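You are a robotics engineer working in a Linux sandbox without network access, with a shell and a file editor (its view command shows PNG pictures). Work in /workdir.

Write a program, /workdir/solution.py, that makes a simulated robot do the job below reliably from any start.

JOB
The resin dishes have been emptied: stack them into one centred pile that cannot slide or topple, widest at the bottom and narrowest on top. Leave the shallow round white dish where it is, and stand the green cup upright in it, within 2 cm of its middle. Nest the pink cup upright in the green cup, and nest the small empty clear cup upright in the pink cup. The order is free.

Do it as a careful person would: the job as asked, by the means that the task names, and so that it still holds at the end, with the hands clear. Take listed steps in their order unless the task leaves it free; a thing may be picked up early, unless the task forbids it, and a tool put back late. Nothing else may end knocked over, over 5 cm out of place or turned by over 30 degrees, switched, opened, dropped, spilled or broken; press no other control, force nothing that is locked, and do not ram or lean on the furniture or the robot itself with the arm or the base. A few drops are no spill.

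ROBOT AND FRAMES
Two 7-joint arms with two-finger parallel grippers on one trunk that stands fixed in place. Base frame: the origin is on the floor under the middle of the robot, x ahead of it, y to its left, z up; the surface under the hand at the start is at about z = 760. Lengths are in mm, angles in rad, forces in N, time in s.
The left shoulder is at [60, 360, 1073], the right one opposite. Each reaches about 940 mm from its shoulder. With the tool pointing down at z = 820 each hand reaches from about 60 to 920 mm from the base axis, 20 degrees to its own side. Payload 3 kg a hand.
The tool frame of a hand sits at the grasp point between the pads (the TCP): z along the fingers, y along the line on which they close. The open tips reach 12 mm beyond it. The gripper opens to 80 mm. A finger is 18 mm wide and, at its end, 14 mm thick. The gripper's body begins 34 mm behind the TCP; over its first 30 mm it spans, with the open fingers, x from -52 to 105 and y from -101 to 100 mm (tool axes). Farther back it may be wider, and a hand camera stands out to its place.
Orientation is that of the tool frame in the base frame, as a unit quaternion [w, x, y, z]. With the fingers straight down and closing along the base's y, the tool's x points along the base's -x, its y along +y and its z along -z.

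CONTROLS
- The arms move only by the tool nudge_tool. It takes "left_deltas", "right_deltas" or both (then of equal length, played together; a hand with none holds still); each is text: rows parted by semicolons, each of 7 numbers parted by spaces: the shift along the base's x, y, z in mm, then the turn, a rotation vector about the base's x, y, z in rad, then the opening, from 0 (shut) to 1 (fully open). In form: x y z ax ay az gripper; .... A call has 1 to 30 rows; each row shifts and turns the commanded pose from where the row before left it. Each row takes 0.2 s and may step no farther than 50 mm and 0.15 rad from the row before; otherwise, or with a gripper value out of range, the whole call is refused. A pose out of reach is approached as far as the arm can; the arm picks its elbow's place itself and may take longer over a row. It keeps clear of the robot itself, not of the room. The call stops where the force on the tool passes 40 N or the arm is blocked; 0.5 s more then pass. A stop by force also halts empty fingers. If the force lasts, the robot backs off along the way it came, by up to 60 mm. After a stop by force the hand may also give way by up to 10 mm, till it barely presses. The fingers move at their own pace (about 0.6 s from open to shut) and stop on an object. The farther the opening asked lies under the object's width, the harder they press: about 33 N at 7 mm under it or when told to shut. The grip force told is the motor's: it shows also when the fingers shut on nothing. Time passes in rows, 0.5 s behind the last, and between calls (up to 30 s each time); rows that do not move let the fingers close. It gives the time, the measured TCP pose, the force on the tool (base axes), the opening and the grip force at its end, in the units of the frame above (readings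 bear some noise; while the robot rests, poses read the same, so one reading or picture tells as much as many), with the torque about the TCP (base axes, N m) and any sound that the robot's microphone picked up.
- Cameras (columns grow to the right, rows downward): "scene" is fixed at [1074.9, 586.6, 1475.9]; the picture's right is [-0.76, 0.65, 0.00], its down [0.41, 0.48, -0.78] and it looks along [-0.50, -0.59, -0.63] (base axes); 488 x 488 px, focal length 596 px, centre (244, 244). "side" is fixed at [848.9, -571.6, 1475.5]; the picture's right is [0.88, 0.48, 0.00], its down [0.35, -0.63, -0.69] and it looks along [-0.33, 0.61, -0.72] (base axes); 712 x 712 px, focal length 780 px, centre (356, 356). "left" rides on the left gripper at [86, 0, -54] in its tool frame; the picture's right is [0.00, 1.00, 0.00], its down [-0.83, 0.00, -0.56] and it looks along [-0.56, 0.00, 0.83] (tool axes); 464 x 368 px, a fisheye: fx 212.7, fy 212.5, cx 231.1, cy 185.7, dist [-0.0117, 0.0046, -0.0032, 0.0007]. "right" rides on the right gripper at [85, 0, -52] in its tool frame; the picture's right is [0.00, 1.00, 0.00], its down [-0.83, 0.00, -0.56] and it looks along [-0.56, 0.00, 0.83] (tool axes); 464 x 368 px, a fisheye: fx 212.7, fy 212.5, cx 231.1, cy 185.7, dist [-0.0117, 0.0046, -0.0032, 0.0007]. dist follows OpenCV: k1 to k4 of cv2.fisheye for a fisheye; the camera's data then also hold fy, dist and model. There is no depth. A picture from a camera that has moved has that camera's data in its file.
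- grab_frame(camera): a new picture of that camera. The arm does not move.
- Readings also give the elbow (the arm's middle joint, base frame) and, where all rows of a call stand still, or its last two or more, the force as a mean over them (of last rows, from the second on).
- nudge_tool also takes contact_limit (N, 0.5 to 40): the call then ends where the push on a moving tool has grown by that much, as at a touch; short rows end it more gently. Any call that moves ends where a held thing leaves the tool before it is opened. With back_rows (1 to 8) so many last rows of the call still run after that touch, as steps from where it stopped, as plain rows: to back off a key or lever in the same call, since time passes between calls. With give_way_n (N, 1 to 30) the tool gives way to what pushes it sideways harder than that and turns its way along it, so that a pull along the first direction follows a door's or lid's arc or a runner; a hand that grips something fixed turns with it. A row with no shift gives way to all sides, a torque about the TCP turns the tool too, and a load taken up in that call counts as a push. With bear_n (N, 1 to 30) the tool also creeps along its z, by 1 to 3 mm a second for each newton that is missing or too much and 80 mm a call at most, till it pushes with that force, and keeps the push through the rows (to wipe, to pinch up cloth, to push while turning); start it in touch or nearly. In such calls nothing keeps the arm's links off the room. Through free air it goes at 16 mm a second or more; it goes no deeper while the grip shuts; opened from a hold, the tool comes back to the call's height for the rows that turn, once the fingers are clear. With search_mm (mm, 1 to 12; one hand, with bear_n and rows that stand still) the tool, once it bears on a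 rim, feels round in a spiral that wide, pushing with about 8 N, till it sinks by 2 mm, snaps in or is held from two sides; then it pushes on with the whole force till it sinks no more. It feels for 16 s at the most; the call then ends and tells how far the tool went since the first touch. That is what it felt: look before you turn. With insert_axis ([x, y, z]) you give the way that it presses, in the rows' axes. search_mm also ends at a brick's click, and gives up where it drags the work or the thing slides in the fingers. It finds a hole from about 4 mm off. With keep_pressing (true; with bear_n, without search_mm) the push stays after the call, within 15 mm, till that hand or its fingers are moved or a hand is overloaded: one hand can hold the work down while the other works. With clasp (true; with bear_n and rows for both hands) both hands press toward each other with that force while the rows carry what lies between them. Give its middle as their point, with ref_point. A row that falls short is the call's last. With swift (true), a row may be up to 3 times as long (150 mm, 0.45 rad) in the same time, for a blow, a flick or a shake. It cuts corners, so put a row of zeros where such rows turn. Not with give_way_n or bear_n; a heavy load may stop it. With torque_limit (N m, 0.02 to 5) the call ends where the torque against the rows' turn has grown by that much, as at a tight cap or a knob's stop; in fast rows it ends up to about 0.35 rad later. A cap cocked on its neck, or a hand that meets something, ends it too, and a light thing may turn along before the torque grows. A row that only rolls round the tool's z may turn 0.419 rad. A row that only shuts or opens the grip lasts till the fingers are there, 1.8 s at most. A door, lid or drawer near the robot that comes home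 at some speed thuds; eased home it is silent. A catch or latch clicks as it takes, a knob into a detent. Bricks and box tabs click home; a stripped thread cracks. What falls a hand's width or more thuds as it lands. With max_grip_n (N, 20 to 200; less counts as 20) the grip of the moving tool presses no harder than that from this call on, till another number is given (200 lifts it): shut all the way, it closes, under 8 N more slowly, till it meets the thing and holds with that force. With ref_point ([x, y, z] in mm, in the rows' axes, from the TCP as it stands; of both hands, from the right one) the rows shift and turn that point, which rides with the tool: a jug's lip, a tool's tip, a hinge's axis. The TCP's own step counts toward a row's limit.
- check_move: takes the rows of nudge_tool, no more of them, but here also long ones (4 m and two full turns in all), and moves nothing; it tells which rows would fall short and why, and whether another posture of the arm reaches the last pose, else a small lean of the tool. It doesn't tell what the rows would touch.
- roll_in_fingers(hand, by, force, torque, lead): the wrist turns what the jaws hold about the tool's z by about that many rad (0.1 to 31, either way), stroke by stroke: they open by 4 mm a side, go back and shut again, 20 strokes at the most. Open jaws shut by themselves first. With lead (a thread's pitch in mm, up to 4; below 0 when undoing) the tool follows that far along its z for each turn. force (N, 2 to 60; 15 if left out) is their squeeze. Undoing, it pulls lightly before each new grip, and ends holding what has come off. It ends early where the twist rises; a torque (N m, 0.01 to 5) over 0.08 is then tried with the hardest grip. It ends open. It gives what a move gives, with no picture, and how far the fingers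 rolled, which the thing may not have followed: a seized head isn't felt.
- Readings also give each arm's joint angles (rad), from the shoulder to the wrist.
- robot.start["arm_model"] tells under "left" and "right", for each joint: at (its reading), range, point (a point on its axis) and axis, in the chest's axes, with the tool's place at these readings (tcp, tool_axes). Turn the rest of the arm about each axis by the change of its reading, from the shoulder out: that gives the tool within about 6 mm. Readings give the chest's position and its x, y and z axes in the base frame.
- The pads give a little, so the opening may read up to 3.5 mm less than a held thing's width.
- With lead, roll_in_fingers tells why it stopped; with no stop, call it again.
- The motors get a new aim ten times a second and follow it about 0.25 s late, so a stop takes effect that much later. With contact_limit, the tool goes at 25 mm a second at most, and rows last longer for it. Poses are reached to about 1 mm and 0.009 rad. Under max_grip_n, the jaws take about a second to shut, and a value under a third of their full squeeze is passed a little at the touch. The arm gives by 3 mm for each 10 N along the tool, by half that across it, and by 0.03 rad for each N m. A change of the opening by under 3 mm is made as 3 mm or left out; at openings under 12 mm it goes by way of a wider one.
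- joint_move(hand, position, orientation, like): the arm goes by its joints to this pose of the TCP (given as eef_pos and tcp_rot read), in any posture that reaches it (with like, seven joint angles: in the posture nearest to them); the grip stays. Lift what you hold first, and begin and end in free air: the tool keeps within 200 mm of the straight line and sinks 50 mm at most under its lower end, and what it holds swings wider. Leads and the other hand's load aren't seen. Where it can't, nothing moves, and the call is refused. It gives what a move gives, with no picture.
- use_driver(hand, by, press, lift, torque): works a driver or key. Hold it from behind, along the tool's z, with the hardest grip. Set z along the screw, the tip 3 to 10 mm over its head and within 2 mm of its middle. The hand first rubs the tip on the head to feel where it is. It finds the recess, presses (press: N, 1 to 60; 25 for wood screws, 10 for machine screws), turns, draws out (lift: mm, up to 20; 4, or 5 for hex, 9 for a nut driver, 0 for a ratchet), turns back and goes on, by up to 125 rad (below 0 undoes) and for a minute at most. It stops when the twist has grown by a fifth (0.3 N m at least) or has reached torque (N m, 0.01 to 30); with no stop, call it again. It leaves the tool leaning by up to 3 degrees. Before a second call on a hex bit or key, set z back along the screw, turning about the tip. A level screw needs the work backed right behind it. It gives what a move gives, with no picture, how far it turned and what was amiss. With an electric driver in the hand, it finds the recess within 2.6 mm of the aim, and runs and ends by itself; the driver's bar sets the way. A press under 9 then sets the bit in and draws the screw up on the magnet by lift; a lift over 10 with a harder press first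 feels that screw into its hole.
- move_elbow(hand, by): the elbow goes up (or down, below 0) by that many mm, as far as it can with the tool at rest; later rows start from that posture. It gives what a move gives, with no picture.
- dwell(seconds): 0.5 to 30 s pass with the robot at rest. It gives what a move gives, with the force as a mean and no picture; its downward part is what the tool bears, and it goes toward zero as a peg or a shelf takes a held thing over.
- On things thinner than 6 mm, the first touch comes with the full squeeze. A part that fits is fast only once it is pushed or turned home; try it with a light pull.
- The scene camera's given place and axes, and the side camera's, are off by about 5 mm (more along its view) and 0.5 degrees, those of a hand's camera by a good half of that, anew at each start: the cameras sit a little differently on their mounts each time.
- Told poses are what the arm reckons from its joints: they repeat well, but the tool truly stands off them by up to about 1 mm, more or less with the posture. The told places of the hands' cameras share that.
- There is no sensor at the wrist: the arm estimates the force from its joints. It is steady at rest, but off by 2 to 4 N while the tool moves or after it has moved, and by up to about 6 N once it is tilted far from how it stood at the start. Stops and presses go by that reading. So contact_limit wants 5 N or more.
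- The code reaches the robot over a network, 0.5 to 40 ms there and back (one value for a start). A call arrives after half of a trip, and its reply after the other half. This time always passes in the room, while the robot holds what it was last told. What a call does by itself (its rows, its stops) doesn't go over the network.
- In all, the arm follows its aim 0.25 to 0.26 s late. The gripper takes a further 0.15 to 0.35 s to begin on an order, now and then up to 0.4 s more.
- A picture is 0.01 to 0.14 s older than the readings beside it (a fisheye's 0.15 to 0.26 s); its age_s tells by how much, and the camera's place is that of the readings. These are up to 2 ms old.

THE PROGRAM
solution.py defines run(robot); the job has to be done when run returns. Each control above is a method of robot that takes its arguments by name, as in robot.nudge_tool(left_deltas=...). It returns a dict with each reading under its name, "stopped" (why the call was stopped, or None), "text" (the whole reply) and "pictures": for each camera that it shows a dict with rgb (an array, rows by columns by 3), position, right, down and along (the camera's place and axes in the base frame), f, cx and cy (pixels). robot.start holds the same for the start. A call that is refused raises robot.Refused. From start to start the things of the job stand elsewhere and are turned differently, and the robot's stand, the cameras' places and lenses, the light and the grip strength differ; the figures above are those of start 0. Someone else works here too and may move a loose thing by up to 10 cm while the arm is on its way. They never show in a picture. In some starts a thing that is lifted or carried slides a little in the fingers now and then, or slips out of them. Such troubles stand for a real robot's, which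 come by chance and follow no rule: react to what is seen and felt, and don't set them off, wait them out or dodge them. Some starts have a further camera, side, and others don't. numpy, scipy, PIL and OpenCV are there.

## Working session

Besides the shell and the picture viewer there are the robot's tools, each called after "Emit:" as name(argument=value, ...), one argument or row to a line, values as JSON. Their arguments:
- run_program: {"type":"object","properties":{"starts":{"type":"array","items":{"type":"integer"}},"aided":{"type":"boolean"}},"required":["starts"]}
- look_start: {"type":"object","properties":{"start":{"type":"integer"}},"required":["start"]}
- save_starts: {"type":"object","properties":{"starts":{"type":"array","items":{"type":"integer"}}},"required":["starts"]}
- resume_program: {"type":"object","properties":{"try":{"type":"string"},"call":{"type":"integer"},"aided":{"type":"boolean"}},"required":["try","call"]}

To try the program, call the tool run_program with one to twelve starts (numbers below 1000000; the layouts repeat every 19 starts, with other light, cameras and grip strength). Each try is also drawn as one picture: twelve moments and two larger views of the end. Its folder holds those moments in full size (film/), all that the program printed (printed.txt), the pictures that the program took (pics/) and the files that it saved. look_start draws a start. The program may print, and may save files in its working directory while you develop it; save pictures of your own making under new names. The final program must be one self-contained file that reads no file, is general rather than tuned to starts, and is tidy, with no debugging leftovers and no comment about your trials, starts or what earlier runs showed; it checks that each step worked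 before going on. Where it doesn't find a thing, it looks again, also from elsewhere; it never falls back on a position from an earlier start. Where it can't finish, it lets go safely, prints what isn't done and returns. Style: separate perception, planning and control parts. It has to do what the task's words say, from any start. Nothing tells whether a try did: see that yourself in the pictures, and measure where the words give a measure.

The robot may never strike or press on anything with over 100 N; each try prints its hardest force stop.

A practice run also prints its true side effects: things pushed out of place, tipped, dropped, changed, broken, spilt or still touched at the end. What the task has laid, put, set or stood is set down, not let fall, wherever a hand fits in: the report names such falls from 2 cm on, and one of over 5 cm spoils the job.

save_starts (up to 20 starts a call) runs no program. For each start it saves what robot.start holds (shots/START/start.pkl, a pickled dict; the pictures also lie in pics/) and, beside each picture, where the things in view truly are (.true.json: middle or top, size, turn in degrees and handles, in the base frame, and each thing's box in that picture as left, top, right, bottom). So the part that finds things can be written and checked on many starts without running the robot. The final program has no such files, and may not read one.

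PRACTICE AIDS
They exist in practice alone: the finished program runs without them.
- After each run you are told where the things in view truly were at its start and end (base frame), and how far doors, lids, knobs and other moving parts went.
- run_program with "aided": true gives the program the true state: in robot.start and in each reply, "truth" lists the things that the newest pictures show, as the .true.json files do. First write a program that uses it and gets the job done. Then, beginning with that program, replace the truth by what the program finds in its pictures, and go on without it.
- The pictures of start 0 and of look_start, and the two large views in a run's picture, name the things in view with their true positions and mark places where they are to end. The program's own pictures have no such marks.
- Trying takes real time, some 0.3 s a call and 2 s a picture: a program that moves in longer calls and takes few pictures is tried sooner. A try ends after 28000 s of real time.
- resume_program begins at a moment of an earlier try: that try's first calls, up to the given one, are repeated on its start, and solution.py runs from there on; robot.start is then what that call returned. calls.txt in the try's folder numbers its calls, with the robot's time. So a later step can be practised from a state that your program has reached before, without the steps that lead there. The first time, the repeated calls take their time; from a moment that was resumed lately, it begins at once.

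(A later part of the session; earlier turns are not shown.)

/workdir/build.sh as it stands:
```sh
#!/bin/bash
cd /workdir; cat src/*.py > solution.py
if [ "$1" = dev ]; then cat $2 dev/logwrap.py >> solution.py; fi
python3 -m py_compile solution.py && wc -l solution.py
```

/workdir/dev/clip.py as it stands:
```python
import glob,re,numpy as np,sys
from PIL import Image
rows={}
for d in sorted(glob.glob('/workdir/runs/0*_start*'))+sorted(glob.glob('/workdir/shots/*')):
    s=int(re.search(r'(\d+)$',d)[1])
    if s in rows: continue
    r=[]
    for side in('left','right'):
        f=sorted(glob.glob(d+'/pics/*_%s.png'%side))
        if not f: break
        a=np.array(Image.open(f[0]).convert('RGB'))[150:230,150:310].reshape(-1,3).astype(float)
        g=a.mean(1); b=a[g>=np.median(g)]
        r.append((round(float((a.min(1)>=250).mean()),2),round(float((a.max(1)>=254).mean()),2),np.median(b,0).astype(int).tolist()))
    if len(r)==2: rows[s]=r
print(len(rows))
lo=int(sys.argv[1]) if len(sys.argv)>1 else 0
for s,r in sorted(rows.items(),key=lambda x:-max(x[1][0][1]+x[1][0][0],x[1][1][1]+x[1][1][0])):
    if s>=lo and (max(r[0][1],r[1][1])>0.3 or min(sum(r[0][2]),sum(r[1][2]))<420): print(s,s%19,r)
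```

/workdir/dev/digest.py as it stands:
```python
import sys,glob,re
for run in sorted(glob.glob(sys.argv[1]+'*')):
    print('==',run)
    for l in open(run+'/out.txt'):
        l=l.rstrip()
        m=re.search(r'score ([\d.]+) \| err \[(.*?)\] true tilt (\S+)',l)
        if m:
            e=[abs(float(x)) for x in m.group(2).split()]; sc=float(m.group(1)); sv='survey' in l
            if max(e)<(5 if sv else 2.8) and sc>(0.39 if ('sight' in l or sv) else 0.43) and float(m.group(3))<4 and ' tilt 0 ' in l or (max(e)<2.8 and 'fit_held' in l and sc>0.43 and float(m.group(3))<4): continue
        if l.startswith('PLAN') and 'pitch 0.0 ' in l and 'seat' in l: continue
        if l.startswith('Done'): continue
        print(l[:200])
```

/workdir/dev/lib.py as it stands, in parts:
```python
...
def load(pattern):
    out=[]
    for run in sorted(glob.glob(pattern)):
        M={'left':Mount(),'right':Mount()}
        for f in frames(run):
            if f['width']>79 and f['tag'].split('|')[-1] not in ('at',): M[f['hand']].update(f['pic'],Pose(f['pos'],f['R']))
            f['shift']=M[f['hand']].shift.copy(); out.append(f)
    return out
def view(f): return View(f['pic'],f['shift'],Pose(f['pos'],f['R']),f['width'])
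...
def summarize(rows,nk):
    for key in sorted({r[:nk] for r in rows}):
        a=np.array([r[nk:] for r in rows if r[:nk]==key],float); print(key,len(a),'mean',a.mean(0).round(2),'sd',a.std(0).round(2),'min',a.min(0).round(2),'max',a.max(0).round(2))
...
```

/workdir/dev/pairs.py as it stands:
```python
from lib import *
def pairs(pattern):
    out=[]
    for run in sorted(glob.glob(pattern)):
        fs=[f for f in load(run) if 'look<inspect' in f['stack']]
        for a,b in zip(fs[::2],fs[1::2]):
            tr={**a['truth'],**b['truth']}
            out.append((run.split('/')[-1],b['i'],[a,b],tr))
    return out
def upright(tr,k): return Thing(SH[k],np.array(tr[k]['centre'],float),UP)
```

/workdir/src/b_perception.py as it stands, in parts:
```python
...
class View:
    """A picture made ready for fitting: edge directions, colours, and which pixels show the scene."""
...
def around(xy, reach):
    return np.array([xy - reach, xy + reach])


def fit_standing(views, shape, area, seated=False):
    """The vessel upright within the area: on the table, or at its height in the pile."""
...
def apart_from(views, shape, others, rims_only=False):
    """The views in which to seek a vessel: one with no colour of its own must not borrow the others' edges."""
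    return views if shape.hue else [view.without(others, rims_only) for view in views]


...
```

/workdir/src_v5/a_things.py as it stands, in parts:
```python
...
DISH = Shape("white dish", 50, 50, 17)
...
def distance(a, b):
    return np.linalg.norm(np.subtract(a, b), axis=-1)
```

Emit:
save_starts(
  starts=[300,301,302,303,304,305,306,307,308,309,310,311,312,313,314,315,316,317,318,319],
)

```text
shots/300: start.pkl, pics/000_scene.true.json, pics/000_right.true.json, pics/000_left.true.json, pics/000_side.true.json
shots/301: start.pkl, pics/000_scene.true.json, pics/000_right.true.json, pics/000_left.true.json, pics/000_side.true.json
shots/302: start.pkl, pics/000_scene.true.json, pics/000_right.true.json, pics/000_left.true.json, pics/000_side.true.json
shots/303: start.pkl, pics/000_scene.true.json, pics/000_right.true.json, pics/000_left.true.json, pics/000_side.true.json
shots/304: start.pkl, pics/000_scene.true.json, pics/000_right.true.json, pics/000_left.true.json, pics/000_side.true.json
shots/305: start.pkl, pics/000_scene.true.json, pics/000_right.true.json, pics/000_left.true.json, pics/000_side.true.json
shots/306: start.pkl, pics/000_scene.true.json, pics/000_right.true.json, pics/000_left.true.json, pics/000_side.true.json
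shots/307: start.pkl, pics/000_scene.true.json, pics/000_right.true.json, pics/000_left.true.json, pics/000_side.true.json
shots/308: start.pkl, pics/000_scene.true.json, pics/000_right.true.json, pics/000_left.true.json, pics/000_side.true.json
shots/309: start.pkl, pics/000_scene.true.json, pics/000_right.true.json, pics/000_left.true.json, pics/000_side.true.json
shots/310: start.pkl, pics/000_scene.true.json, pics/000_right.true.json, pics/000_left.true.json, pics/000_side.true.json
shots/311: start.pkl, pics/000_scene.true.json, pics/000_right.true.json, pics/000_left.true.json, pics/000_side.true.json
shots/312: start.pkl, pics/000_scene.true.json, pics/000_right.true.json, pics/000_left.true.json, pics/000_side.true.json
shots/313: start.pkl, pics/000_scene.true.json, pics/000_right.true.json, pics/000_left.true.json, pics/000_side.true.json
shots/314: start.pkl, pics/000_scene.true.json, pics/000_right.true.json, pics/000_left.true.json, pics/000_side.true.json
shots/315: start.pkl, pics/000_scene.true.json, pics/000_right.true.json, pics/000_left.true.json, pics/000_side.true.json
shots/316: start.pkl, pics/000_scene.true.json, pics/000_right.true.json, pics/000_left.true.json, pics/000_side.true.json
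shots/317: start.pkl, pics/000_scene.true.json, pics/000_right.true.json, pics/000_left.true.json, pics/000_side.true.json
shots/318: start.pkl, pics/000_scene.true.json, pics/000_right.true.json, pics/000_left.true.json, pics/000_side.true.json
shots/319: start.pkl, pics/000_scene.true.json, pics/000_right.true.json, pics/000_left.true.json, pics/000_side.true.json
```

Emit:
save_starts(
  starts=[320,321,322,323,324,325,326,327,328,329,330,331,332,333,334,335,336,337,338,339],
)

```text
shots/320: start.pkl, pics/000_scene.true.json, pics/000_right.true.json, pics/000_left.true.json, pics/000_side.true.json
shots/321: start.pkl, pics/000_scene.true.json, pics/000_right.true.json, pics/000_left.true.json, pics/000_side.true.json
shots/322: start.pkl, pics/000_scene.true.json, pics/000_right.true.json, pics/000_left.true.json, pics/000_side.true.json
shots/323: start.pkl, pics/000_scene.true.json, pics/000_right.true.json, pics/000_left.true.json, pics/000_side.true.json
shots/324: start.pkl, pics/000_scene.true.json, pics/000_right.true.json, pics/000_left.true.json, pics/000_side.true.json
shots/325: start.pkl, pics/000_scene.true.json, pics/000_right.true.json, pics/000_left.true.json, pics/000_side.true.json
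shots/326: start.pkl, pics/000_scene.true.json, pics/000_right.true.json, pics/000_left.true.json, pics/000_side.true.json
shots/327: start.pkl, pics/000_scene.true.json, pics/000_right.true.json, pics/000_left.true.json, pics/000_side.true.json
shots/328: start.pkl, pics/000_scene.true.json, pics/000_right.true.json, pics/000_left.true.json, pics/000_side.true.json
shots/329: start.pkl, pics/000_scene.true.json, pics/000_right.true.json, pics/000_left.true.json, pics/000_side.true.json
shots/330: start.pkl, pics/000_scene.true.json, pics/000_right.true.json, pics/000_left.true.json, pics/000_side.true.json
shots/331: start.pkl, pics/000_scene.true.json, pics/000_right.true.json, pics/000_left.true.json, pics/000_side.true.json
shots/332: start.pkl, pics/000_scene.true.json, pics/000_right.true.json, pics/000_left.true.json, pics/000_side.true.json
shots/333: start.pkl, pics/000_scene.true.json, pics/000_right.true.json, pics/000_left.true.json, pics/000_side.true.json
shots/334: start.pkl, pics/000_scene.true.json, pics/000_right.true.json, pics/000_left.true.json, pics/000_side.true.json
shots/335: start.pkl, pics/000_scene.true.json, pics/000_right.true.json, pics/000_left.true.json, pics/000_side.true.json
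shots/336: start.pkl, pics/000_scene.true.json, pics/000_right.true.json, pics/000_left.true.json, pics/000_side.true.json
shots/337: start.pkl, pics/000_scene.true.json, pics/000_right.true.json, pics/000_left.true.json, pics/000_side.true.json
shots/338: start.pkl, pics/000_scene.true.json, pics/000_right.true.json, pics/000_left.true.json, pics/000_side.true.json
shots/339: start.pkl, pics/000_scene.true.json, pics/000_right.true.json, pics/000_left.true.json, pics/000_side.true.json
```

Emit:
save_starts(
  starts=[340,341,342,343,344,345,346,347,348,349,350,351,352,353,354,355,356,357,358,359],
)

```text
shots/340: start.pkl, pics/000_scene.true.json, pics/000_right.true.json, pics/000_left.true.json, pics/000_side.true.json
shots/341: start.pkl, pics/000_scene.true.json, pics/000_right.true.json, pics/000_left.true.json, pics/000_side.true.json
shots/342: start.pkl, pics/000_scene.true.json, pics/000_right.true.json, pics/000_left.true.json, pics/000_side.true.json
shots/343: start.pkl, pics/000_scene.true.json, pics/000_right.true.json, pics/000_left.true.json, pics/000_side.true.json
shots/344: start.pkl, pics/000_scene.true.json, pics/000_right.true.json, pics/000_left.true.json, pics/000_side.true.json
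shots/345: start.pkl, pics/000_scene.true.json, pics/000_right.true.json, pics/000_left.true.json, pics/000_side.true.json
shots/346: start.pkl, pics/000_scene.true.json, pics/000_right.true.json, pics/000_left.true.json, pics/000_side.true.json
shots/347: start.pkl, pics/000_scene.true.json, pics/000_right.true.json, pics/000_left.true.json, pics/000_side.true.json
shots/348: start.pkl, pics/000_scene.true.json, pics/000_right.true.json, pics/000_left.true.json, pics/000_side.true.json
shots/349: start.pkl, pics/000_scene.true.json, pics/000_right.true.json, pics/000_left.true.json, pics/000_side.true.json
shots/350: start.pkl, pics/000_scene.true.json, pics/000_right.true.json, pics/000_left.true.json, pics/000_side.true.json
shots/351: start.pkl, pics/000_scene.true.json, pics/000_right.true.json, pics/000_left.true.json, pics/000_side.true.json
shots/352: start.pkl, pics/000_scene.true.json, pics/000_right.true.json, pics/000_left.true.json, pics/000_side.true.json
shots/353: start.pkl, pics/000_scene.true.json, pics/000_right.true.json, pics/000_left.true.json, pics/000_side.true.json
shots/354: start.pkl, pics/000_scene.true.json, pics/000_right.true.json, pics/000_left.true.json, pics/000_side.true.json
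shots/355: start.pkl, pics/000_scene.true.json, pics/000_right.true.json, pics/000_left.true.json, pics/000_side.true.json
shots/356: start.pkl, pics/000_scene.true.json, pics/000_right.true.json, pics/000_left.true.json, pics/000_side.true.json
shots/357: start.pkl, pics/000_scene.true.json, pics/000_right.true.json, pics/000_left.true.json, pics/000_side.true.json
shots/358: start.pkl, pics/000_scene.true.json, pics/000_right.true.json, pics/000_left.true.json, pics/000_side.true.json
shots/359: start.pkl, pics/000_scene.true.json, pics/000_right.true.json, pics/000_left.true.json, pics/000_side.true.json
```

Emit:
save_starts(
  starts=[360,361,362,363,364,365,366,367,368,369,370,371,372,373,374,375,376,377,378,379],
)

```text
shots/360: start.pkl, pics/000_scene.true.json, pics/000_right.true.json, pics/000_left.true.json, pics/000_side.true.json
shots/361: start.pkl, pics/000_scene.true.json, pics/000_right.true.json, pics/000_left.true.json, pics/000_side.true.json
shots/362: start.pkl, pics/000_scene.true.json, pics/000_right.true.json, pics/000_left.true.json, pics/000_side.true.json
shots/363: start.pkl, pics/000_scene.true.json, pics/000_right.true.json, pics/000_left.true.json, pics/000_side.true.json
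shots/364: start.pkl, pics/000_scene.true.json, pics/000_right.true.json, pics/000_left.true.json, pics/000_side.true.json
shots/365: start.pkl, pics/000_scene.true.json, pics/000_right.true.json, pics/000_left.true.json, pics/000_side.true.json
shots/366: start.pkl, pics/000_scene.true.json, pics/000_right.true.json, pics/000_left.true.json, pics/000_side.true.json
shots/367: start.pkl, pics/000_scene.true.json, pics/000_right.true.json, pics/000_left.true.json, pics/000_side.true.json
shots/368: start.pkl, pics/000_scene.true.json, pics/000_right.true.json, pics/000_left.true.json, pics/000_side.true.json
shots/369: start.pkl, pics/000_scene.true.json, pics/000_right.true.json, pics/000_left.true.json, pics/000_side.true.json
shots/370: start.pkl, pics/000_scene.true.json, pics/000_right.true.json, pics/000_left.true.json, pics/000_side.true.json
shots/371: start.pkl, pics/000_scene.true.json, pics/000_right.true.json, pics/000_left.true.json, pics/000_side.true.json
shots/372: start.pkl, pics/000_scene.true.json, pics/000_right.true.json, pics/000_left.true.json, pics/000_side.true.json
shots/373: start.pkl, pics/000_scene.true.json, pics/000_right.true.json, pics/000_left.true.json, pics/000_side.true.json
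shots/374: start.pkl, pics/000_scene.true.json, pics/000_right.true.json, pics/000_left.true.json, pics/000_side.true.json
shots/375: start.pkl, pics/000_scene.true.json, pics/000_right.true.json, pics/000_left.true.json, pics/000_side.true.json
shots/376: start.pkl, pics/000_scene.true.json, pics/000_right.true.json, pics/000_left.true.json, pics/000_side.true.json
shots/377: start.pkl, pics/000_scene.true.json, pics/000_right.true.json, pics/000_left.true.json, pics/000_side.true.json
shots/378: start.pkl, pics/000_scene.true.json, pics/000_right.true.json, pics/000_left.true.json, pics/000_side.true.json
shots/379: start.pkl, pics/000_scene.true.json, pics/000_right.true.json, pics/000_left.true.json, pics/000_side.true.json
```

Emit:
save_starts(
  starts=[380,381,382,383,384,385,386,387,388,389,390,391,392,393,394,395,396,397,398,399],
)

```text
shots/380: start.pkl, pics/000_scene.true.json, pics/000_right.true.json, pics/000_left.true.json, pics/000_side.true.json
shots/381: start.pkl, pics/000_scene.true.json, pics/000_right.true.json, pics/000_left.true.json, pics/000_side.true.json
shots/382: start.pkl, pics/000_scene.true.json, pics/000_right.true.json, pics/000_left.true.json, pics/000_side.true.json
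shots/383: start.pkl, pics/000_scene.true.json, pics/000_right.true.json, pics/000_left.true.json, pics/000_side.true.json
shots/384: start.pkl, pics/000_scene.true.json, pics/000_right.true.json, pics/000_left.true.json, pics/000_side.true.json
shots/385: start.pkl, pics/000_scene.true.json, pics/000_right.true.json, pics/000_left.true.json, pics/000_side.true.json
shots/386: start.pkl, pics/000_scene.true.json, pics/000_right.true.json, pics/000_left.true.json, pics/000_side.true.json
shots/387: start.pkl, pics/000_scene.true.json, pics/000_right.true.json, pics/000_left.true.json, pics/000_side.true.json
shots/388: start.pkl, pics/000_scene.true.json, pics/000_right.true.json, pics/000_left.true.json, pics/000_side.true.json
shots/389: start.pkl, pics/000_scene.true.json, pics/000_right.true.json, pics/000_left.true.json, pics/000_side.true.json
shots/390: start.pkl, pics/000_scene.true.json, pics/000_right.true.json, pics/000_left.true.json, pics/000_side.true.json
shots/391: start.pkl, pics/000_scene.true.json, pics/000_right.true.json, pics/000_left.true.json, pics/000_side.true.json
shots/392: start.pkl, pics/000_scene.true.json, pics/000_right.true.json, pics/000_left.true.json, pics/000_side.true.json
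shots/393: start.pkl, pics/000_scene.true.json, pics/000_right.true.json, pics/000_left.true.json, pics/000_side.true.json
shots/394: start.pkl, pics/000_scene.true.json, pics/000_right.true.json, pics/000_left.true.json, pics/000_side.true.json
shots/395: start.pkl, pics/000_scene.true.json, pics/000_right.true.json, pics/000_left.true.json, pics/000_side.true.json
shots/396: start.pkl, pics/000_scene.true.json, pics/000_right.true.json, pics/000_left.true.json, pics/000_side.true.json
shots/397: start.pkl, pics/000_scene.true.json, pics/000_right.true.json, pics/000_left.true.json, pics/000_side.true.json
shots/398: start.pkl, pics/000_scene.true.json, pics/000_right.true.json, pics/000_left.true.json, pics/000_side.true.json
shots/399: start.pkl, pics/000_scene.true.json, pics/000_right.true.json, pics/000_left.true.json, pics/000_side.true.json
```

```bash
cd /workdir; python3 dev/clip.py
```

```text
164
207 17 [(0.83, 0.78, [255, 255, 255]), (0.0, 0.0, [206, 200, 196])]
108 13 [(0.0, 0.0, [225, 226, 229]), (0.74, 0.73, [255, 255, 255])]
323 0 [(0.0, 0.01, [224, 229, 232]), (0.5, 0.49, [255, 255, 255])]
360 18 [(0.01, 0.05, [242, 245, 237]), (0.47, 0.49, [255, 255, 255])]
366 5 [(0.0, 0.0, [238, 231, 225]), (0.48, 0.47, [255, 254, 254])]
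303 18 [(0.0, 0.0, [193, 196, 198]), (0.4, 0.43, [254, 254, 255])]
346 4 [(0.19, 0.45, [247, 254, 255]), (0.07, 0.1, [242, 246, 247])]
325 2 [(0.0, 0.0, [223, 219, 187]), (0.21, 0.35, [255, 252, 247])]
328 5 [(0.0, 0.0, [229, 228, 228]), (0.0, 0.54, [226, 254, 255])]
358 16 [(0.01, 0.43, [236, 253, 255]), (0.0, 0.0, [236, 226, 224])]
399 0 [(0.0, 0.42, [255, 235, 224]), (0.06, 0.07, [234, 235, 241])]
308 4 [(0.0, 0.0, [209, 206, 205]), (0.0, 0.38, [255, 237, 226])]
10 10 [(0.0, 0.36, [254, 222, 207]), (0.0, 0.0, [217, 215, 215])]
```

```bash
cd /workdir; cp solution.py final_v1.py; ./build.sh dev
```

```text
1246 solution.py
```

Emit:
run_program(
  starts=[207,108,323,360,366,303,346,328],
  aided=true,
)

```text
start 207: the program ran to its end; ended at 158 s after 97 calls; force stops 0; side effects: none; picture: runs/031_start207/film.png
truly, at the start (base frame, mm): green silicone cup middle [719.0, -325.0, 788.0], turned 167.0 degrees; coaster mould middle [808.0, -7.0, 768.0], turned 2.0 degrees; pink silicone cup middle [626.0, 129.0, 788.0], turned 21.0 degrees; spare cup middle [722.0, 435.0, 793.0], turned 89.0 degrees
truly, at the end (base frame, mm): green silicone cup middle [807.0, -7.0, 792.0], turned -172.0 degrees; coaster mould middle [808.0, -7.0, 768.0], turned 2.0 degrees; pink silicone cup middle [807.0, -7.0, 816.0], turned 1.0 degrees; spare cup middle [807.0, -7.0, 829.0], turned 48.0 degrees; silver key clip middle [655.0, -611.0, 762.0], turned -90.0 degrees; brass key clip middle [645.0, -656.0, 762.0], turned -90.0 degrees; key ring middle [614.0, -774.0, 766.0], turned 35.0 degrees; oval flag charm middle [782.0, -741.0, 912.0], turned -90.0 degrees; stir stick middle [684.0, 732.0, 761.0], turned -94.0 degrees; key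 ring middle [642.0, -774.0, 766.0], turned -65.0 degrees; sanding block middle [800.0, -635.0, 775.0], turned 0.0 degrees; fittings tray middle [645.0, -790.0, 768.0], turned -90.0 degrees; stir stick middle [716.0, 740.0, 761.0], turned -89.0 degrees; timer dial middle [615.0, 840.0, 808.0], turned to 0.0 degrees (shut 0.0, open 355.0); key ring middle [671.0, -784.0, 766.0], turned -50.0 degrees; key ring middle [641.0, -803.0, 766.0], turned -40.0 degrees
truly, parts that move: kitchen scale tare button slides from 0 (shut) to 2 (open) mm: -0 at the start, -0 to -0 on the way, -0 at the end; letter mould left edge turns from 0 (shut) to 80 (open) degrees: 0 at the start, 0 to 0 on the way, 0 at the end; letter mould right edge turns from 0 (shut) to 80 (open) degrees: 0 at the start, 0 to 0 on the way, 0 at the end; charm mould left edge turns from 0 (shut) to 80 (open) degrees: 0 at the start, 0 to 0 on the way, 0 at the end; charm mould right edge turns from 0 (shut) to 80 (open) degrees: -0 at the start, -0 to -0 on the way, -0 at the end; timer dial turns from 0 (shut) to 355 (open) degrees: 0 at the start, 0 to 0 on the way, 0 at the end; silver key clip gate turns from 0 (shut) to 30 (open) degrees: -0 at the start, -0 to -0 on the way, -0 at the end; brass key clip gate turns from 0 (shut) to 30 (open) degrees: -0 at the start, -0 to -0 on the way, -0 at the end
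Done: the green, pink and clear cups are nested in the white dish.

start 108: the program ran to its end; ended at 130 s after 87 calls; force stops 0; side effects: none; picture: runs/031_start108/film.png
truly, at the start (base frame, mm): green silicone cup middle [660.0, -288.0, 788.0], turned 58.0 degrees; coaster mould middle [766.0, -75.0, 768.0], turned 6.0 degrees; pink silicone cup middle [760.0, 158.0, 788.0], turned -83.0 degrees; spare cup middle [704.0, 314.0, 793.0], turned -58.0 degrees; kitchen scale tare button middle [809.0, 365.0, 779.0], slid to -0.0 (shut 0.0, open 2.0)
truly, at the end (base frame, mm): green silicone cup middle [766.0, -76.0, 792.0], turned 68.0 degrees; coaster mould middle [766.0, -75.0, 768.0], turned 6.0 degrees; pink silicone cup middle [766.0, -76.0, 817.0], turned -123.0 degrees; spare cup middle [767.0, -76.0, 829.0], turned -89.0 degrees; silver key clip middle [605.0, -661.0, 762.0], turned -90.0 degrees; brass key clip middle [595.0, -706.0, 762.0], turned -90.0 degrees; art brush middle [795.0, -540.0, 765.0], turned -88.0 degrees; oval flag charm middle [732.0, -791.0, 912.0], turned -90.0 degrees; sanding block middle [750.0, -685.0, 775.0], turned 0.0 degrees; kitchen scale tare button middle [809.0, 365.0, 779.0], slid to -0.0 (shut 0.0, open 2.0); key ring middle [619.0, -801.0, 766.0], turned -90.0 degrees; key ring middle [564.0, -824.0, 766.0], turned 35.0 degrees; key ring middle [592.0, -824.0, 766.0], turned -65.0 degrees
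truly, parts that move: kitchen scale tare button slides from 0 (shut) to 2 (open) mm: -0 at the start, -0 to -0 on the way, -0 at the end; letter mould left edge turns from 0 (shut) to 80 (open) degrees: 0 at the start, 0 to 0 on the way, 0 at the end; letter mould right edge turns from 0 (shut) to 80 (open) degrees: 0 at the start, 0 to 0 on the way, 0 at the end; charm mould left edge turns from 0 (shut) to 80 (open) degrees: 0 at the start, 0 to 0 on the way, 0 at the end; charm mould right edge turns from 0 (shut) to 80 (open) degrees: -0 at the start, -0 to -0 on the way, -0 at the end; timer dial turns from 0 (shut) to 355 (open) degrees: 0 at the start, 0 to 0 on the way, 0 at the end
Done: the green, pink and clear cups are nested in the white dish.

start 323: the program ran to its end; ended at 155 s after 114 calls; force stops 0; side effects: none; picture: runs/031_start323/film.png
truly, at the start (base frame, mm): green silicone cup middle [759.0, -212.0, 788.0], turned -10.0 degrees; coaster mould middle [588.0, -186.0, 768.0], turned 0.0 degrees; pink silicone cup middle [764.0, 95.0, 788.0], turned -70.0 degrees; spare cup middle [663.0, 376.0, 793.0], turned 154.0 degrees; charm mould right edge middle [895.0, -143.0, 762.0], turned to -0.0 degrees (shut 0.0, open 80.0); block mould middle [930.0, -235.0, 773.0], turned -86.0 degrees; charm mould middle [895.0, -80.0, 764.0], turned -90.0 degrees; white resin blank middle [923.0, -118.0, 765.0], turned -90.0 degrees; kitchen scale tare button middle [809.0, 365.0, 779.0], slid to -0.0 (shut 0.0, open 2.0); charm mould left edge middle [895.0, -18.0, 762.0], turned to 0.0 degrees (shut 0.0, open 80.0); resin l letter middle [869.0, 76.0, 766.0], turned -90.0 degrees; letter mould left edge middle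 [893.0, 216.0, 765.0], turned to 0.0 degrees (shut 0.0, open 80.0); round flag charm middle [922.0, -38.0, 765.0], turned -90.0 degrees; letter mould middle [895.0, 150.0, 765.0], turned -90.0 degrees
truly, at the end (base frame, mm): green silicone cup middle [589.0, -186.0, 792.0], turned 0.0 degrees; coaster mould middle [588.0, -186.0, 768.0], turned 0.0 degrees; pink silicone cup middle [589.0, -187.0, 816.0], turned -100.0 degrees; spare cup middle [588.0, -187.0, 829.0], turned 95.0 degrees; silver key clip middle [605.0, -661.0, 762.0], turned -90.0 degrees; brass key clip middle [595.0, -706.0, 762.0], turned -90.0 degrees; stir stick middle [634.0, 682.0, 761.0], turned -94.0 degrees; stir stick middle [666.0, 690.0, 761.0], turned -89.0 degrees; timer dial middle [565.0, 790.0, 808.0], turned to 0.0 degrees (shut 0.0, open 355.0); stir stick middle [698.0, 682.0, 761.0], turned -92.0 degrees; kitchen timer middle [565.0, 790.0, 777.0], turned -90.0 degrees; art brush middle [795.0, -540.0, 765.0], turned -88.0 degrees; oval flag charm middle [732.0, -791.0, 912.0], turned -90.0 degrees; stir stick middle [730.0, 690.0, 761.0], turned -87.0 degrees; sanding block middle [750.0, -685.0, 775.0], turned 0.0 degrees; kitchen scale tare button middle [809.0, 365.0, 779.0], slid to -0.0 (shut 0.0, open 2.0)
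truly, parts that move: charm mould right edge turns from 0 (shut) to 80 (open) degrees: -0 at the start, -0 to -0 on the way, -0 at the end; kitchen scale tare button slides from 0 (shut) to 2 (open) mm: -0 at the start, -0 to -0 on the way, -0 at the end; charm mould left edge turns from 0 (shut) to 80 (open) degrees: 0 at the start, 0 to 0 on the way, 0 at the end; letter mould left edge turns from 0 (shut) to 80 (open) degrees: 0 at the start, 0 to 0 on the way, 0 at the end; letter mould right edge turns from 0 (shut) to 80 (open) degrees: 0 at the start, 0 to 0 on the way, 0 at the end; timer dial turns from 0 (shut) to 355 (open) degrees: 0 at the start, 0 to 0 on the way, 0 at the end
Setback: the cup slipped out of the fingers.
Done: the green, pink and clear cups are nested in the white dish.

start 360: the program ran to its end; ended at 113 s after 85 calls; force stops 0; side effects: none; picture: runs/031_start360/film.png
truly, at the start (base frame, mm): green silicone cup middle [695.0, -319.0, 788.0], turned 94.0 degrees; coaster mould middle [644.0, 29.0, 768.0], turned 153.0 degrees; pink silicone cup middle [593.0, 183.0, 788.0], turned 164.0 degrees; spare cup middle [743.0, 220.0, 793.0], turned 10.0 degrees; resin l letter middle [869.0, 127.0, 766.0], turned -90.0 degrees; kitchen scale tare button middle [809.0, 415.0, 779.0], slid to -0.0 (shut 0.0, open 2.0); letter mould middle [895.0, 200.0, 765.0], turned -90.0 degrees
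truly, at the end (base frame, mm): green silicone cup middle [644.0, 28.0, 792.0], turned 124.0 degrees; coaster mould middle [644.0, 29.0, 768.0], turned 153.0 degrees; pink silicone cup middle [645.0, 28.0, 816.0], turned 150.0 degrees; spare cup middle [644.0, 28.0, 828.0], turned -10.0 degrees; silver key clip middle [605.0, -611.0, 762.0], turned -90.0 degrees; brass key clip middle [595.0, -656.0, 762.0], turned -90.0 degrees; oval flag charm middle [732.0, -741.0, 912.0], turned -90.0 degrees; stir stick middle [634.0, 732.0, 761.0], turned -94.0 degrees; sanding block middle [750.0, -635.0, 775.0], turned 0.0 degrees; key ring middle [619.0, -751.0, 766.0], turned -90.0 degrees; key ring middle [564.0, -774.0, 766.0], turned 35.0 degrees; key ring middle [592.0, -774.0, 766.0], turned -65.0 degrees; art brush middle [795.0, -490.0, 765.0], turned -88.0 degrees; stir stick middle [666.0, 740.0, 761.0], turned -89.0 degrees; kitchen scale tare button middle [809.0, 415.0, 779.0], slid to -0.0 (shut 0.0, open 2.0); fittings tray middle [595.0, -790.0, 768.0], turned -90.0 degrees
truly, parts that move: kitchen scale tare button slides from 0 (shut) to 2 (open) mm: -0 at the start, -0 to -0 on the way, -0 at the end; letter mould left edge turns from 0 (shut) to 80 (open) degrees: 0 at the start, 0 to 0 on the way, 0 at the end; letter mould right edge turns from 0 (shut) to 80 (open) degrees: 0 at the start, 0 to 0 on the way, 0 at the end; charm mould left edge turns from 0 (shut) to 80 (open) degrees: 0 at the start, 0 to 0 on the way, 0 at the end; charm mould right edge turns from 0 (shut) to 80 (open) degrees: -0 at the start, -0 to -0 on the way, -0 at the end; brass key clip gate turns from 0 (shut) to 30 (open) degrees: -0 at the start, -0 to -0 on the way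, -0 at the end
Done: the green, pink and clear cups are nested in the white dish.

start 366: the program ran to its end; ended at 110 s after 84 calls; force stops 0; side effects: none; picture: runs/031_start366/film.png
truly, at the start (base frame, mm): green silicone cup middle [695.0, -316.0, 788.0], turned -112.0 degrees; coaster mould middle [541.0, 5.0, 768.0], turned 26.0 degrees; pink silicone cup middle [505.0, 160.0, 788.0], turned 4.0 degrees; spare cup middle [646.0, 235.0, 793.0], turned -124.0 degrees; kitchen scale tare button middle [759.0, 315.0, 779.0], slid to -0.0 (shut 0.0, open 2.0); charm mould right edge middle [845.0, -193.0, 762.0], turned to -0.0 degrees (shut 0.0, open 80.0); charm mould middle [845.0, -130.0, 764.0], turned -90.0 degrees; white resin blank middle [873.0, -168.0, 765.0], turned -90.0 degrees; letter mould left edge middle [843.0, 166.0, 765.0], turned to 0.0 degrees (shut 0.0, open 80.0); block mould middle [880.0, -285.0, 773.0], turned -86.0 degrees; charm mould left edge middle [845.0, -68.0, 762.0], turned to 0.0 degrees (shut 0.0, open 80.0); kitchen scale middle [845.0, 370.0, 769.0], turned -90.0 degrees; round flag charm middle [872.0, -88.0, 765.0], turned -90.0 degrees
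truly, at the end (base frame, mm): green silicone cup middle [541.0, 4.0, 792.0], turned -71.0 degrees; coaster mould middle [541.0, 5.0, 768.0], turned 26.0 degrees; pink silicone cup middle [541.0, 5.0, 816.0], turned 26.0 degrees; spare cup middle [541.0, 5.0, 828.0], turned -155.0 degrees; stir stick middle [584.0, 632.0, 761.0], turned -94.0 degrees; stir stick middle [616.0, 640.0, 761.0], turned -89.0 degrees; timer dial middle [515.0, 740.0, 808.0], turned to 0.0 degrees (shut 0.0, open 355.0); stir stick middle [648.0, 632.0, 761.0], turned -92.0 degrees; silver key clip middle [555.0, -711.0, 762.0], turned -90.0 degrees; kitchen timer middle [515.0, 740.0, 777.0], turned -90.0 degrees; stir stick middle [680.0, 640.0, 761.0], turned -87.0 degrees; brass key clip middle [545.0, -756.0, 762.0], turned -90.0 degrees; art brush middle [745.0, -590.0, 765.0], turned -88.0 degrees; kitchen scale tare button middle [759.0, 315.0, 779.0], slid to -0.0 (shut 0.0, open 2.0); sanding block middle [700.0, -735.0, 775.0], turned 0.0 degrees; oval flag charm middle [682.0, -841.0, 912.0], turned -90.0 degrees
truly, parts that move: kitchen scale tare button slides from 0 (shut) to 2 (open) mm: -0 at the start, -0 to -0 on the way, -0 at the end; charm mould right edge turns from 0 (shut) to 80 (open) degrees: -0 at the start, -0 to -0 on the way, -0 at the end; letter mould left edge turns from 0 (shut) to 80 (open) degrees: 0 at the start, 0 to 0 on the way, 0 at the end; charm mould left edge turns from 0 (shut) to 80 (open) degrees: 0 at the start, 0 to 0 on the way, 0 at the end; letter mould right edge turns from 0 (shut) to 80 (open) degrees: 0 at the start, 0 to 0 on the way, 0 at the end; timer dial turns from 0 (shut) to 355 (open) degrees: 0 at the start, 0 to 0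 on the way, 0 at the end
Done: the green, pink and clear cups are nested in the white dish.

start 303: the program ran to its end; ended at 114 s after 86 calls; force stops 0; side effects: none; picture: runs/031_start303/film.png
truly, at the start (base frame, mm): green silicone cup middle [695.0, -319.0, 788.0], turned 94.0 degrees; coaster mould middle [644.0, 29.0, 768.0], turned 153.0 degrees; pink silicone cup middle [593.0, 183.0, 788.0], turned 164.0 degrees; spare cup middle [743.0, 220.0, 793.0], turned 10.0 degrees; resin l letter middle [869.0, 127.0, 766.0], turned -90.0 degrees
truly, at the end (base frame, mm): green silicone cup middle [646.0, 29.0, 792.0], turned 124.0 degrees; coaster mould middle [644.0, 29.0, 768.0], turned 153.0 degrees; pink silicone cup middle [646.0, 29.0, 816.0], turned 151.0 degrees; spare cup middle [646.0, 29.0, 828.0], turned -10.0 degrees; silver key clip middle [605.0, -611.0, 762.0], turned -90.0 degrees; brass key clip middle [595.0, -656.0, 762.0], turned -90.0 degrees; oval flag charm middle [732.0, -741.0, 912.0], turned -90.0 degrees; stir stick middle [634.0, 732.0, 761.0], turned -94.0 degrees; sanding block middle [750.0, -635.0, 775.0], turned 0.0 degrees; key ring middle [619.0, -751.0, 766.0], turned -90.0 degrees; key ring middle [564.0, -774.0, 766.0], turned 35.0 degrees; key ring middle [592.0, -774.0, 766.0], turned -65.0 degrees; art brush middle [795.0, -490.0, 765.0], turned -88.0 degrees; stir stick middle [666.0, 740.0, 761.0], turned -89.0 degrees; kitchen scale tare button middle [809.0, 415.0, 779.0], slid to -0.0 (shut 0.0, open 2.0); fittings tray middle [595.0, -790.0, 768.0], turned -90.0 degrees
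truly, parts that move: kitchen scale tare button slides from 0 (shut) to 2 (open) mm: -0 at the start, -0 to -0 on the way, -0 at the end; letter mould left edge turns from 0 (shut) to 80 (open) degrees: 0 at the start, 0 to 0 on the way, 0 at the end; letter mould right edge turns from 0 (shut) to 80 (open) degrees: 0 at the start, 0 to 0 on the way, 0 at the end; charm mould left edge turns from 0 (shut) to 80 (open) degrees: 0 at the start, 0 to 0 on the way, 0 at the end; charm mould right edge turns from 0 (shut) to 80 (open) degrees: -0 at the start, -0 to -0 on the way, -0 at the end; brass key clip gate turns from 0 (shut) to 30 (open) degrees: -0 at the start, -0 to -0 on the way, -0 at the end
Done: the green, pink and clear cups are nested in the white dish.

start 346: the program ran to its end; ended at 121 s after 88 calls; force stops 0; side effects: none; picture: runs/031_start346/film.png
truly, at the start (base frame, mm): green silicone cup middle [570.0, -95.0, 788.0], turned -86.0 degrees; coaster mould middle [631.0, -240.0, 768.0], turned 74.0 degrees; pink silicone cup middle [593.0, 281.0, 788.0], turned -174.0 degrees; spare cup middle [545.0, 111.0, 793.0], turned -115.0 degrees; kitchen scale tare button middle [809.0, 365.0, 779.0], slid to -0.0 (shut 0.0, open 2.0)
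truly, at the end (base frame, mm): green silicone cup middle [630.0, -240.0, 792.0], turned -105.0 degrees; coaster mould middle [631.0, -240.0, 768.0], turned 74.0 degrees; pink silicone cup middle [630.0, -240.0, 816.0], turned 159.0 degrees; spare cup middle [631.0, -241.0, 829.0], turned -145.0 degrees; silver key clip middle [605.0, -661.0, 762.0], turned -90.0 degrees; brass key clip middle [595.0, -706.0, 762.0], turned -90.0 degrees; art brush middle [795.0, -540.0, 765.0], turned -88.0 degrees; oval flag charm middle [732.0, -791.0, 912.0], turned -90.0 degrees; sanding block middle [750.0, -685.0, 775.0], turned 0.0 degrees; kitchen scale tare button middle [809.0, 365.0, 779.0], slid to -0.0 (shut 0.0, open 2.0); key ring middle [619.0, -801.0, 766.0], turned -90.0 degrees; key ring middle [564.0, -824.0, 766.0], turned 35.0 degrees; key ring middle [592.0, -824.0, 766.0], turned -65.0 degrees
truly, parts that move: kitchen scale tare button slides from 0 (shut) to 2 (open) mm: -0 at the start, -0 to -0 on the way, -0 at the end; letter mould left edge turns from 0 (shut) to 80 (open) degrees: 0 at the start, 0 to 0 on the way, 0 at the end; letter mould right edge turns from 0 (shut) to 80 (open) degrees: 0 at the start, 0 to 0 on the way, 0 at the end; charm mould left edge turns from 0 (shut) to 80 (open) degrees: 0 at the start, 0 to 0 on the way, 0 at the end; charm mould right edge turns from 0 (shut) to 80 (open) degrees: -0 at the start, -0 to -0 on the way, -0 at the end; timer dial turns from 0 (shut) to 355 (open) degrees: 0 at the start, 0 to 0 on the way, 0 at the end
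Done: the green, pink and clear cups are nested in the white dish.

start 328: the program ran to its end; ended at 117 s after 90 calls; force stops 0; side effects: none; picture: runs/031_start328/film.png
truly, at the start (base frame, mm): green silicone cup middle [695.0, -316.0, 788.0], turned -112.0 degrees; coaster mould middle [541.0, 5.0, 768.0], turned 26.0 degrees; pink silicone cup middle [505.0, 160.0, 788.0], turned 4.0 degrees; spare cup middle [646.0, 235.0, 793.0], turned -124.0 degrees; charm mould right edge middle [845.0, -193.0, 762.0], turned to -0.0 degrees (shut 0.0, open 80.0); charm mould middle [845.0, -130.0, 764.0], turned -90.0 degrees; block mould middle [880.0, -285.0, 773.0], turned -86.0 degrees; white resin blank middle [873.0, -168.0, 765.0], turned -90.0 degrees; kitchen scale tare button middle [759.0, 315.0, 779.0], slid to -0.0 (shut 0.0, open 2.0); charm mould left edge middle [845.0, -68.0, 762.0], turned to 0.0 degrees (shut 0.0, open 80.0); round flag charm middle [872.0, -88.0, 765.0], turned -90.0 degrees; resin l letter middle [819.0, 26.0, 766.0], turned -90.0 degrees
truly, at the end (base frame, mm): green silicone cup middle [543.0, 4.0, 792.0], turned -67.0 degrees; coaster mould middle [541.0, 5.0, 768.0], turned 26.0 degrees; pink silicone cup middle [543.0, 4.0, 817.0], turned 23.0 degrees; spare cup middle [543.0, 4.0, 830.0], turned -155.0 degrees; stir stick middle [584.0, 632.0, 761.0], turned -94.0 degrees; stir stick middle [616.0, 640.0, 761.0], turned -89.0 degrees; timer dial middle [515.0, 740.0, 808.0], turned to 0.0 degrees (shut 0.0, open 355.0); stir stick middle [648.0, 632.0, 761.0], turned -92.0 degrees; silver key clip middle [555.0, -711.0, 762.0], turned -90.0 degrees; kitchen timer middle [515.0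, 740.0, 777.0], turned -90.0 degrees; stir stick middle [680.0, 640.0, 761.0], turned -87.0 degrees; brass key clip middle [545.0, -756.0, 762.0], turned -90.0 degrees; art brush middle [745.0, -590.0, 765.0], turned -88.0 degrees; kitchen scale tare button middle [759.0, 315.0, 779.0], slid to -0.0 (shut 0.0, open 2.0); sanding block middle [700.0, -735.0, 775.0], turned 0.0 degrees; oval flag charm middle [682.0, -841.0, 912.0], turned -90.0 degrees
truly, parts that move: charm mould right edge turns from 0 (shut) to 80 (open) degrees: -0 at the start, -0 to -0 on the way, -0 at the end; kitchen scale tare button slides from 0 (shut) to 2 (open) mm: -0 at the start, -0 to -0 on the way, -0 at the end; charm mould left edge turns from 0 (shut) to 80 (open) degrees: 0 at the start, 0 to 0 on the way, 0 at the end; letter mould left edge turns from 0 (shut) to 80 (open) degrees: 0 at the start, 0 to 0 on the way, 0 at the end; letter mould right edge turns from 0 (shut) to 80 (open) degrees: 0 at the start, 0 to 0 on the way, 0 at the end; timer dial turns from 0 (shut) to 355 (open) degrees: 0 at the start, 0 to 0 on the way, 0 at the end
Done: the green, pink and clear cups are nested in the white dish.
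```

```bash
cd /workdir; python3 dev/digest.py runs/026_ | cut -c1-150
```

```text
(no output)
```

```bash
cd /workdir; python3 dev/digest.py runs/031_ | grep -v -E "^PLAN|^END" | cut -c1-150; cat dev/data.py
```

```text
== runs/031_start108
  #35 t46.7 locate update white dish [766.  -76.3 768.5] tilt 0 score 0.37 | err [-0.  -1.3  0.5] true tilt 0 (0.3s)
  #62 t86.8 locate update white dish [766.7 -74.2 768.5] tilt 0 score 0.39 | err [0.7 0.8 0.5] true tilt 0 (0.3s)
  #86 t125.3 locate update clear cup [767.8 -77.3 826.5] tilt 0 score 0.42 | err [ 0.8 -1.3 -2.5] true tilt 1 (0.2s)
  #86 t125.3 locate update white dish [766.4 -74.6 768.5] tilt 0 score 0.39 | err [0.4 0.4 0.5] true tilt 0 (0.3s)
== runs/031_start207
  #35 t57.0 locate update white dish [808.7  -7.3 768.5] tilt 0 score 0.38 | err [ 0.7 -0.3  0.5] true tilt 0 (0.3s)
  #61 t92.8 locate update white dish [807.7  -7.7 768.5] tilt 0 score 0.38 | err [-0.3 -0.7  0.5] true tilt 0 (0.3s)
  #87 t134.8 locate update clear cup [807.2  -9.4 826.5] tilt 0 score 0.42 | err [ 0.2 -2.4 -2.5] true tilt 1 (0.2s)
  #87 t134.8 locate update white dish NONE | err [808.0, -7.0, 768.0] true tilt 0 (0.3s)
  #91 t142.3 locate survey white dish [806.5  -8.8 768.5] tilt 0 score 0.39 | err [-1.5 -1.8  0.5] true tilt 0 (1.7s)
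  #96 t153.6 locate update white dish [808.2  -8.1 768.5] tilt 0 score 0.39 | err [ 0.2 -1.1  0.5] true tilt 0 (0.3s)
== runs/031_start303
  #35 t50.7 locate update white dish [645.5  27.8 768.5] tilt 0 score 0.37 | err [ 1.5 -1.2  0.5] true tilt 0 (0.3s)
  #61 t83.0 locate update white dish [644.3  28.4 768.5] tilt 0 score 0.36 | err [ 0.3 -0.6  0.5] true tilt 0 (0.3s)
  #85 t110.2 locate update white dish [644.1  28.4 768.5] tilt 0 score 0.37 | err [ 0.1 -0.6  0.5] true tilt 0 (0.3s)
== runs/031_start323
  #35 t43.1 locate update white dish [ 588.3 -186.7  768.5] tilt 0 score 0.38 | err [ 0.3 -0.7  0.5] true tilt 0 (0.3s)
  #61 t82.5 locate update white dish [ 588.5 -187.1  768.5] tilt 0 score 0.37 | err [ 0.5 -1.1  0.5] true tilt 0 (0.3s)
  #78 t104.7 STOP follow<go<carry<aim: stopped in row 8 (left hand): the held thing left the tool; the commanded pose is now the measured one
Setback: the cup slipped out of the fingers.
  #103 t135.0 fit_held check_grip clear cup [ 588.1 -188.4  886.3] tilt 1 score 0.41 | err [-0.9  0.6 -0.7] true tilt 3 (0.1s)
  #113 t151.3 locate update white dish [ 588.4 -186.5  768.5] tilt 0 score 0.38 | err [ 0.4 -0.5  0.5] true tilt 0 (0.3s)
== runs/031_start328
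  #36 t50.4 locate update white dish [541.6   5.2 768.5] tilt 0 score 0.37 | err [0.6 0.2 0.5] true tilt 0 (0.3s)
  #62 t79.0 locate update white dish [542.5   5.2 768.5] tilt 0 score 0.37 | err [1.5 0.2 0.5] true tilt 0 (0.3s)
  #89 t112.6 locate update clear cup [545.1   4.  826.5] tilt 0 score 0.42 | err [ 2.1 -0.  -3.5] true tilt 1 (0.2s)
  #89 t112.6 locate update white dish [540.9   5.1 768.5] tilt 0 score 0.36 | err [-0.1  0.1  0.5] true tilt 0 (0.3s)
== runs/031_start346
  #33 t42.6 locate update white dish [ 629.  -241.4  768.5] tilt 0 score 0.37 | err [-2.  -1.4  0.5] true tilt 0 (0.3s)
  #62 t86.9 locate update white dish [ 629.1 -241.5  768.5] tilt 0 score 0.37 | err [-1.9 -1.5  0.5] true tilt 0 (0.3s)
  #67 t92.8 refit confirm clear cup [542.4 108.1 792.5] tilt 0 score 0.54 | err [-2.6 -2.9 -0.5] true tilt 0 (0.0s)
  #87 t118.3 locate update clear cup [ 629.9 -241.7  826.5] tilt 0 score 0.42 | err [-1.1 -0.7 -2.5] true tilt 2 (0.2s)
  #87 t118.3 locate update white dish [ 628.7 -240.9  768.5] tilt 0 score 0.36 | err [-2.3 -0.9  0.5] true tilt 0 (0.3s)
== runs/031_start360
  #35 t50.3 locate update white dish [643.6  28.6 768.5] tilt 0 score 0.36 | err [-0.4 -0.4  0.5] true tilt 0 (0.3s)
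  #60 t81.2 locate update white dish [643.3  30.2 768.5] tilt 0 score 0.34 | err [-0.7  1.2  0.5] true tilt 0 (0.3s)
  #84 t108.9 locate update white dish [643.2  29.1 768.5] tilt 0 score 0.35 | err [-0.8  0.1  0.5] true tilt 0 (0.3s)
== runs/031_start366
  #25 t38.7 fit_standing sight_support white dish [540.5   5.6 768.5] tilt 0 score 0.38 | err [-0.5  0.6  0.5] true tilt 0 (0.1s)
  #34 t48.1 locate update white dish [540.    3.5 768.5] tilt 0 score 0.36 | err [-1.  -1.5  0.5] true tilt 0 (0.3s)
  #59 t75.2 locate update white dish [540.3   2.7 768.5] tilt 0 score 0.36 | err [-0.7 -2.3  0.5] true tilt 0 (0.3s)
  #83 t106.0 locate update white dish [542.4   4.5 768.5] tilt 0 score 0.38 | err [ 1.4 -0.5  0.5] true tilt 0 (0.3s)
import pickle, glob, numpy as np
from scipy.spatial.transform import Rotation as Rot
NAMES={'green silicone cup':'green','pink silicone cup':'pink','spare cup':'clear','coaster mould':'dish'}
def frames(run):
    """yield dict per hand picture"""
    log=pickle.load(open(run+'/log.pkl','rb')); last=None; out=[]
    for i,(name,kw,r,tag) in enumerate(log):
        if 'left_eef_pos' in r: last=r
        for cam,p in (r.get('pictures') or {}).items():
            if cam not in ('left','right'): continue
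            w,x,y,z=last[cam+'_tcp_rot']
            out.append(dict(i=i,hand=cam,pic=p,pos=np.array(last[cam+'_eef_pos']),R=Rot.from_quat([x,y,z,w]).as_matrix(),width=last[cam+'_grip_width'],force=last[cam+'_grip_force'],
                tag=tag.split(':')[-1],stack=tag.split(':')[0],truth={NAMES[t['name']]:t for t in r.get('truth',[]) if t['name'] in NAMES},run=run))
    return out
```

```bash
cd /workdir/dev; cat > ev18.py <<'E'
from pairs import *
from multiprocessing import Pool
paint0=View.paint
def both(V,known):
    W=apart_from(V,DISH,known); r=[]
    for p in (paint0,lambda s,sh: np.ones_like(s.light)):
        View.paint=p; r.append(fit_standing(W,DISH,around(known[0].xy,12)))
    View.paint=paint0; return r
def one(run):
    out=[]; fs=load(run)
    ins=[f for f in fs if 'look<inspect' in f['stack']]
    for a,b in zip(ins[::2],ins[1::2]):
        tr={**a['truth'],**b['truth']}
        if not all(k in tr for k in('dish','green')) or tr['green']['tilt']>4: continue
        d=np.array(tr['dish']['centre'][:2])
        if distance(tr['green']['centre'][:2],d)>8 or distance(a['pos'][:2],d)>110: continue
        known=[upright(tr,k) for k in('green','pink','clear') if k in tr and tr[k]['tilt']<5]
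        r=both([view(a),view(b)],known); out.append(('true',len([t for t in known if distance(t.xy,d)<10]),r[0].score,r[1].score,distance(r[0].xy,d),distance(r[1].xy,d)))
    for f in fs:
        tr=f['truth']
        if 'look<pick' in f['stack'] and f['pos'][2]>930 and 'green' in tr and tr['green']['tilt']<3 and distance(tr['green']['centre'][:2],f['pos'][:2])<40 and tr['green']['centre'][2]<790:
            known=[upright(tr,k) for k in('green','pink','clear') if k in tr and tr[k]['tilt']<5]
            r=both([view(f)],known); out.append(('false',0,r[0].score,r[1].score,0,0))
    return out
if __name__=='__main__':
    runs=sorted(sum((glob.glob('/workdir/runs/'+p) for p in sys.argv[1:]),[]))
    with Pool(2) as p: rows=sum(p.map(one,runs,1),[])
    summarize(rows,2)
E
time python3 ev18.py '031_*' '02[0-3]_*' '019_*' '018_*'
```

```text
('false', 0) 50 mean [0.17 0.17 0.   0.  ] sd [0.02 0.02 0.   0.  ] min [0.15 0.15 0.   0.  ] max [0.22 0.22 0.   0.  ]
('true', 1) 57 mean [0.37 0.37 1.56 1.55] sd [0.02 0.02 0.85 0.87] min [0.27 0.29 0.08 0.08] max [0.42 0.42 3.95 3.95]
('true', 2) 55 mean [0.37 0.37 1.95 1.95] sd [0.02 0.02 1.29 1.29] min [0.33 0.33 0.09 0.09] max [0.43 0.43 5.62 5.62]
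('true', 3) 48 mean [0.37 0.37 1.15 1.15] sd [0.02 0.02 0.61 0.61] min [0.29 0.35 0.26 0.26] max [0.41 0.41 2.78 2.78]
real	0m31.247s
user	0m56.863s
sys	0m3.285s
```

```bash
cd /workdir/dev; sed -i "s/r=both(\[view(a),view(b)\],known); out/r=both([view(a),view(b)],known); r[0].score<0.335 and print(run,b['i'],round(r[0].score,2),{k:(t['centre'],t['tilt']) for k,t in tr.items()}); out/" ev18.py; python3 ev18.py '031_*' '02[0-3]_*' '019_*' '018_*' | grep runs | cut -c1-260
```

```text
/workdir/runs/023_start0 57 0.31 {'green': ([589.0, -186.0, 792.0], 0), 'dish': ([588.0, -187.0, 768.0], 0), 'pink': ([633.0, -119.0, 788.0], 0), 'clear': ([663.0, 376.0, 793.0], 0)}
/workdir/runs/023_start6 56 0.33 {'green': ([617.0, -101.0, 792.0], 0), 'dish': ([615.0, -101.0, 768.0], 0), 'pink': ([686.0, -70.0, 796.0], 22), 'clear': ([601.0, 262.0, 793.0], 0)}
/workdir/runs/023_start6 76 0.33 {'green': ([616.0, -101.0, 792.0], 0), 'dish': ([615.0, -101.0, 768.0], 0), 'pink': ([738.0, -117.0, 793.0], 81), 'clear': ([601.0, 262.0, 793.0], 0)}
/workdir/runs/019_start13 59 0.27 {'green': ([767.0, -77.0, 792.0], 0), 'dish': ([766.0, -75.0, 768.0], 0), 'pink': ([764.0, 8.0, 794.0], 15), 'clear': ([704.0, 314.0, 793.0], 0)}
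/workdir/runs/020_start36 92 0.33 {'green': ([810.0, -7.0, 792.0], 0), 'dish': ([808.0, -7.0, 768.0], 0), 'pink': ([810.0, -7.0, 816.0], 0), 'clear': ([807.0, -136.0, 793.0], 0)}
/workdir/runs/031_start207 87 0.29 {'green': ([807.0, -7.0, 792.0], 0), 'dish': ([808.0, -7.0, 768.0], 0), 'pink': ([807.0, -7.0, 816.0], 0), 'clear': ([807.0, -7.0, 829.0], 1)}
```

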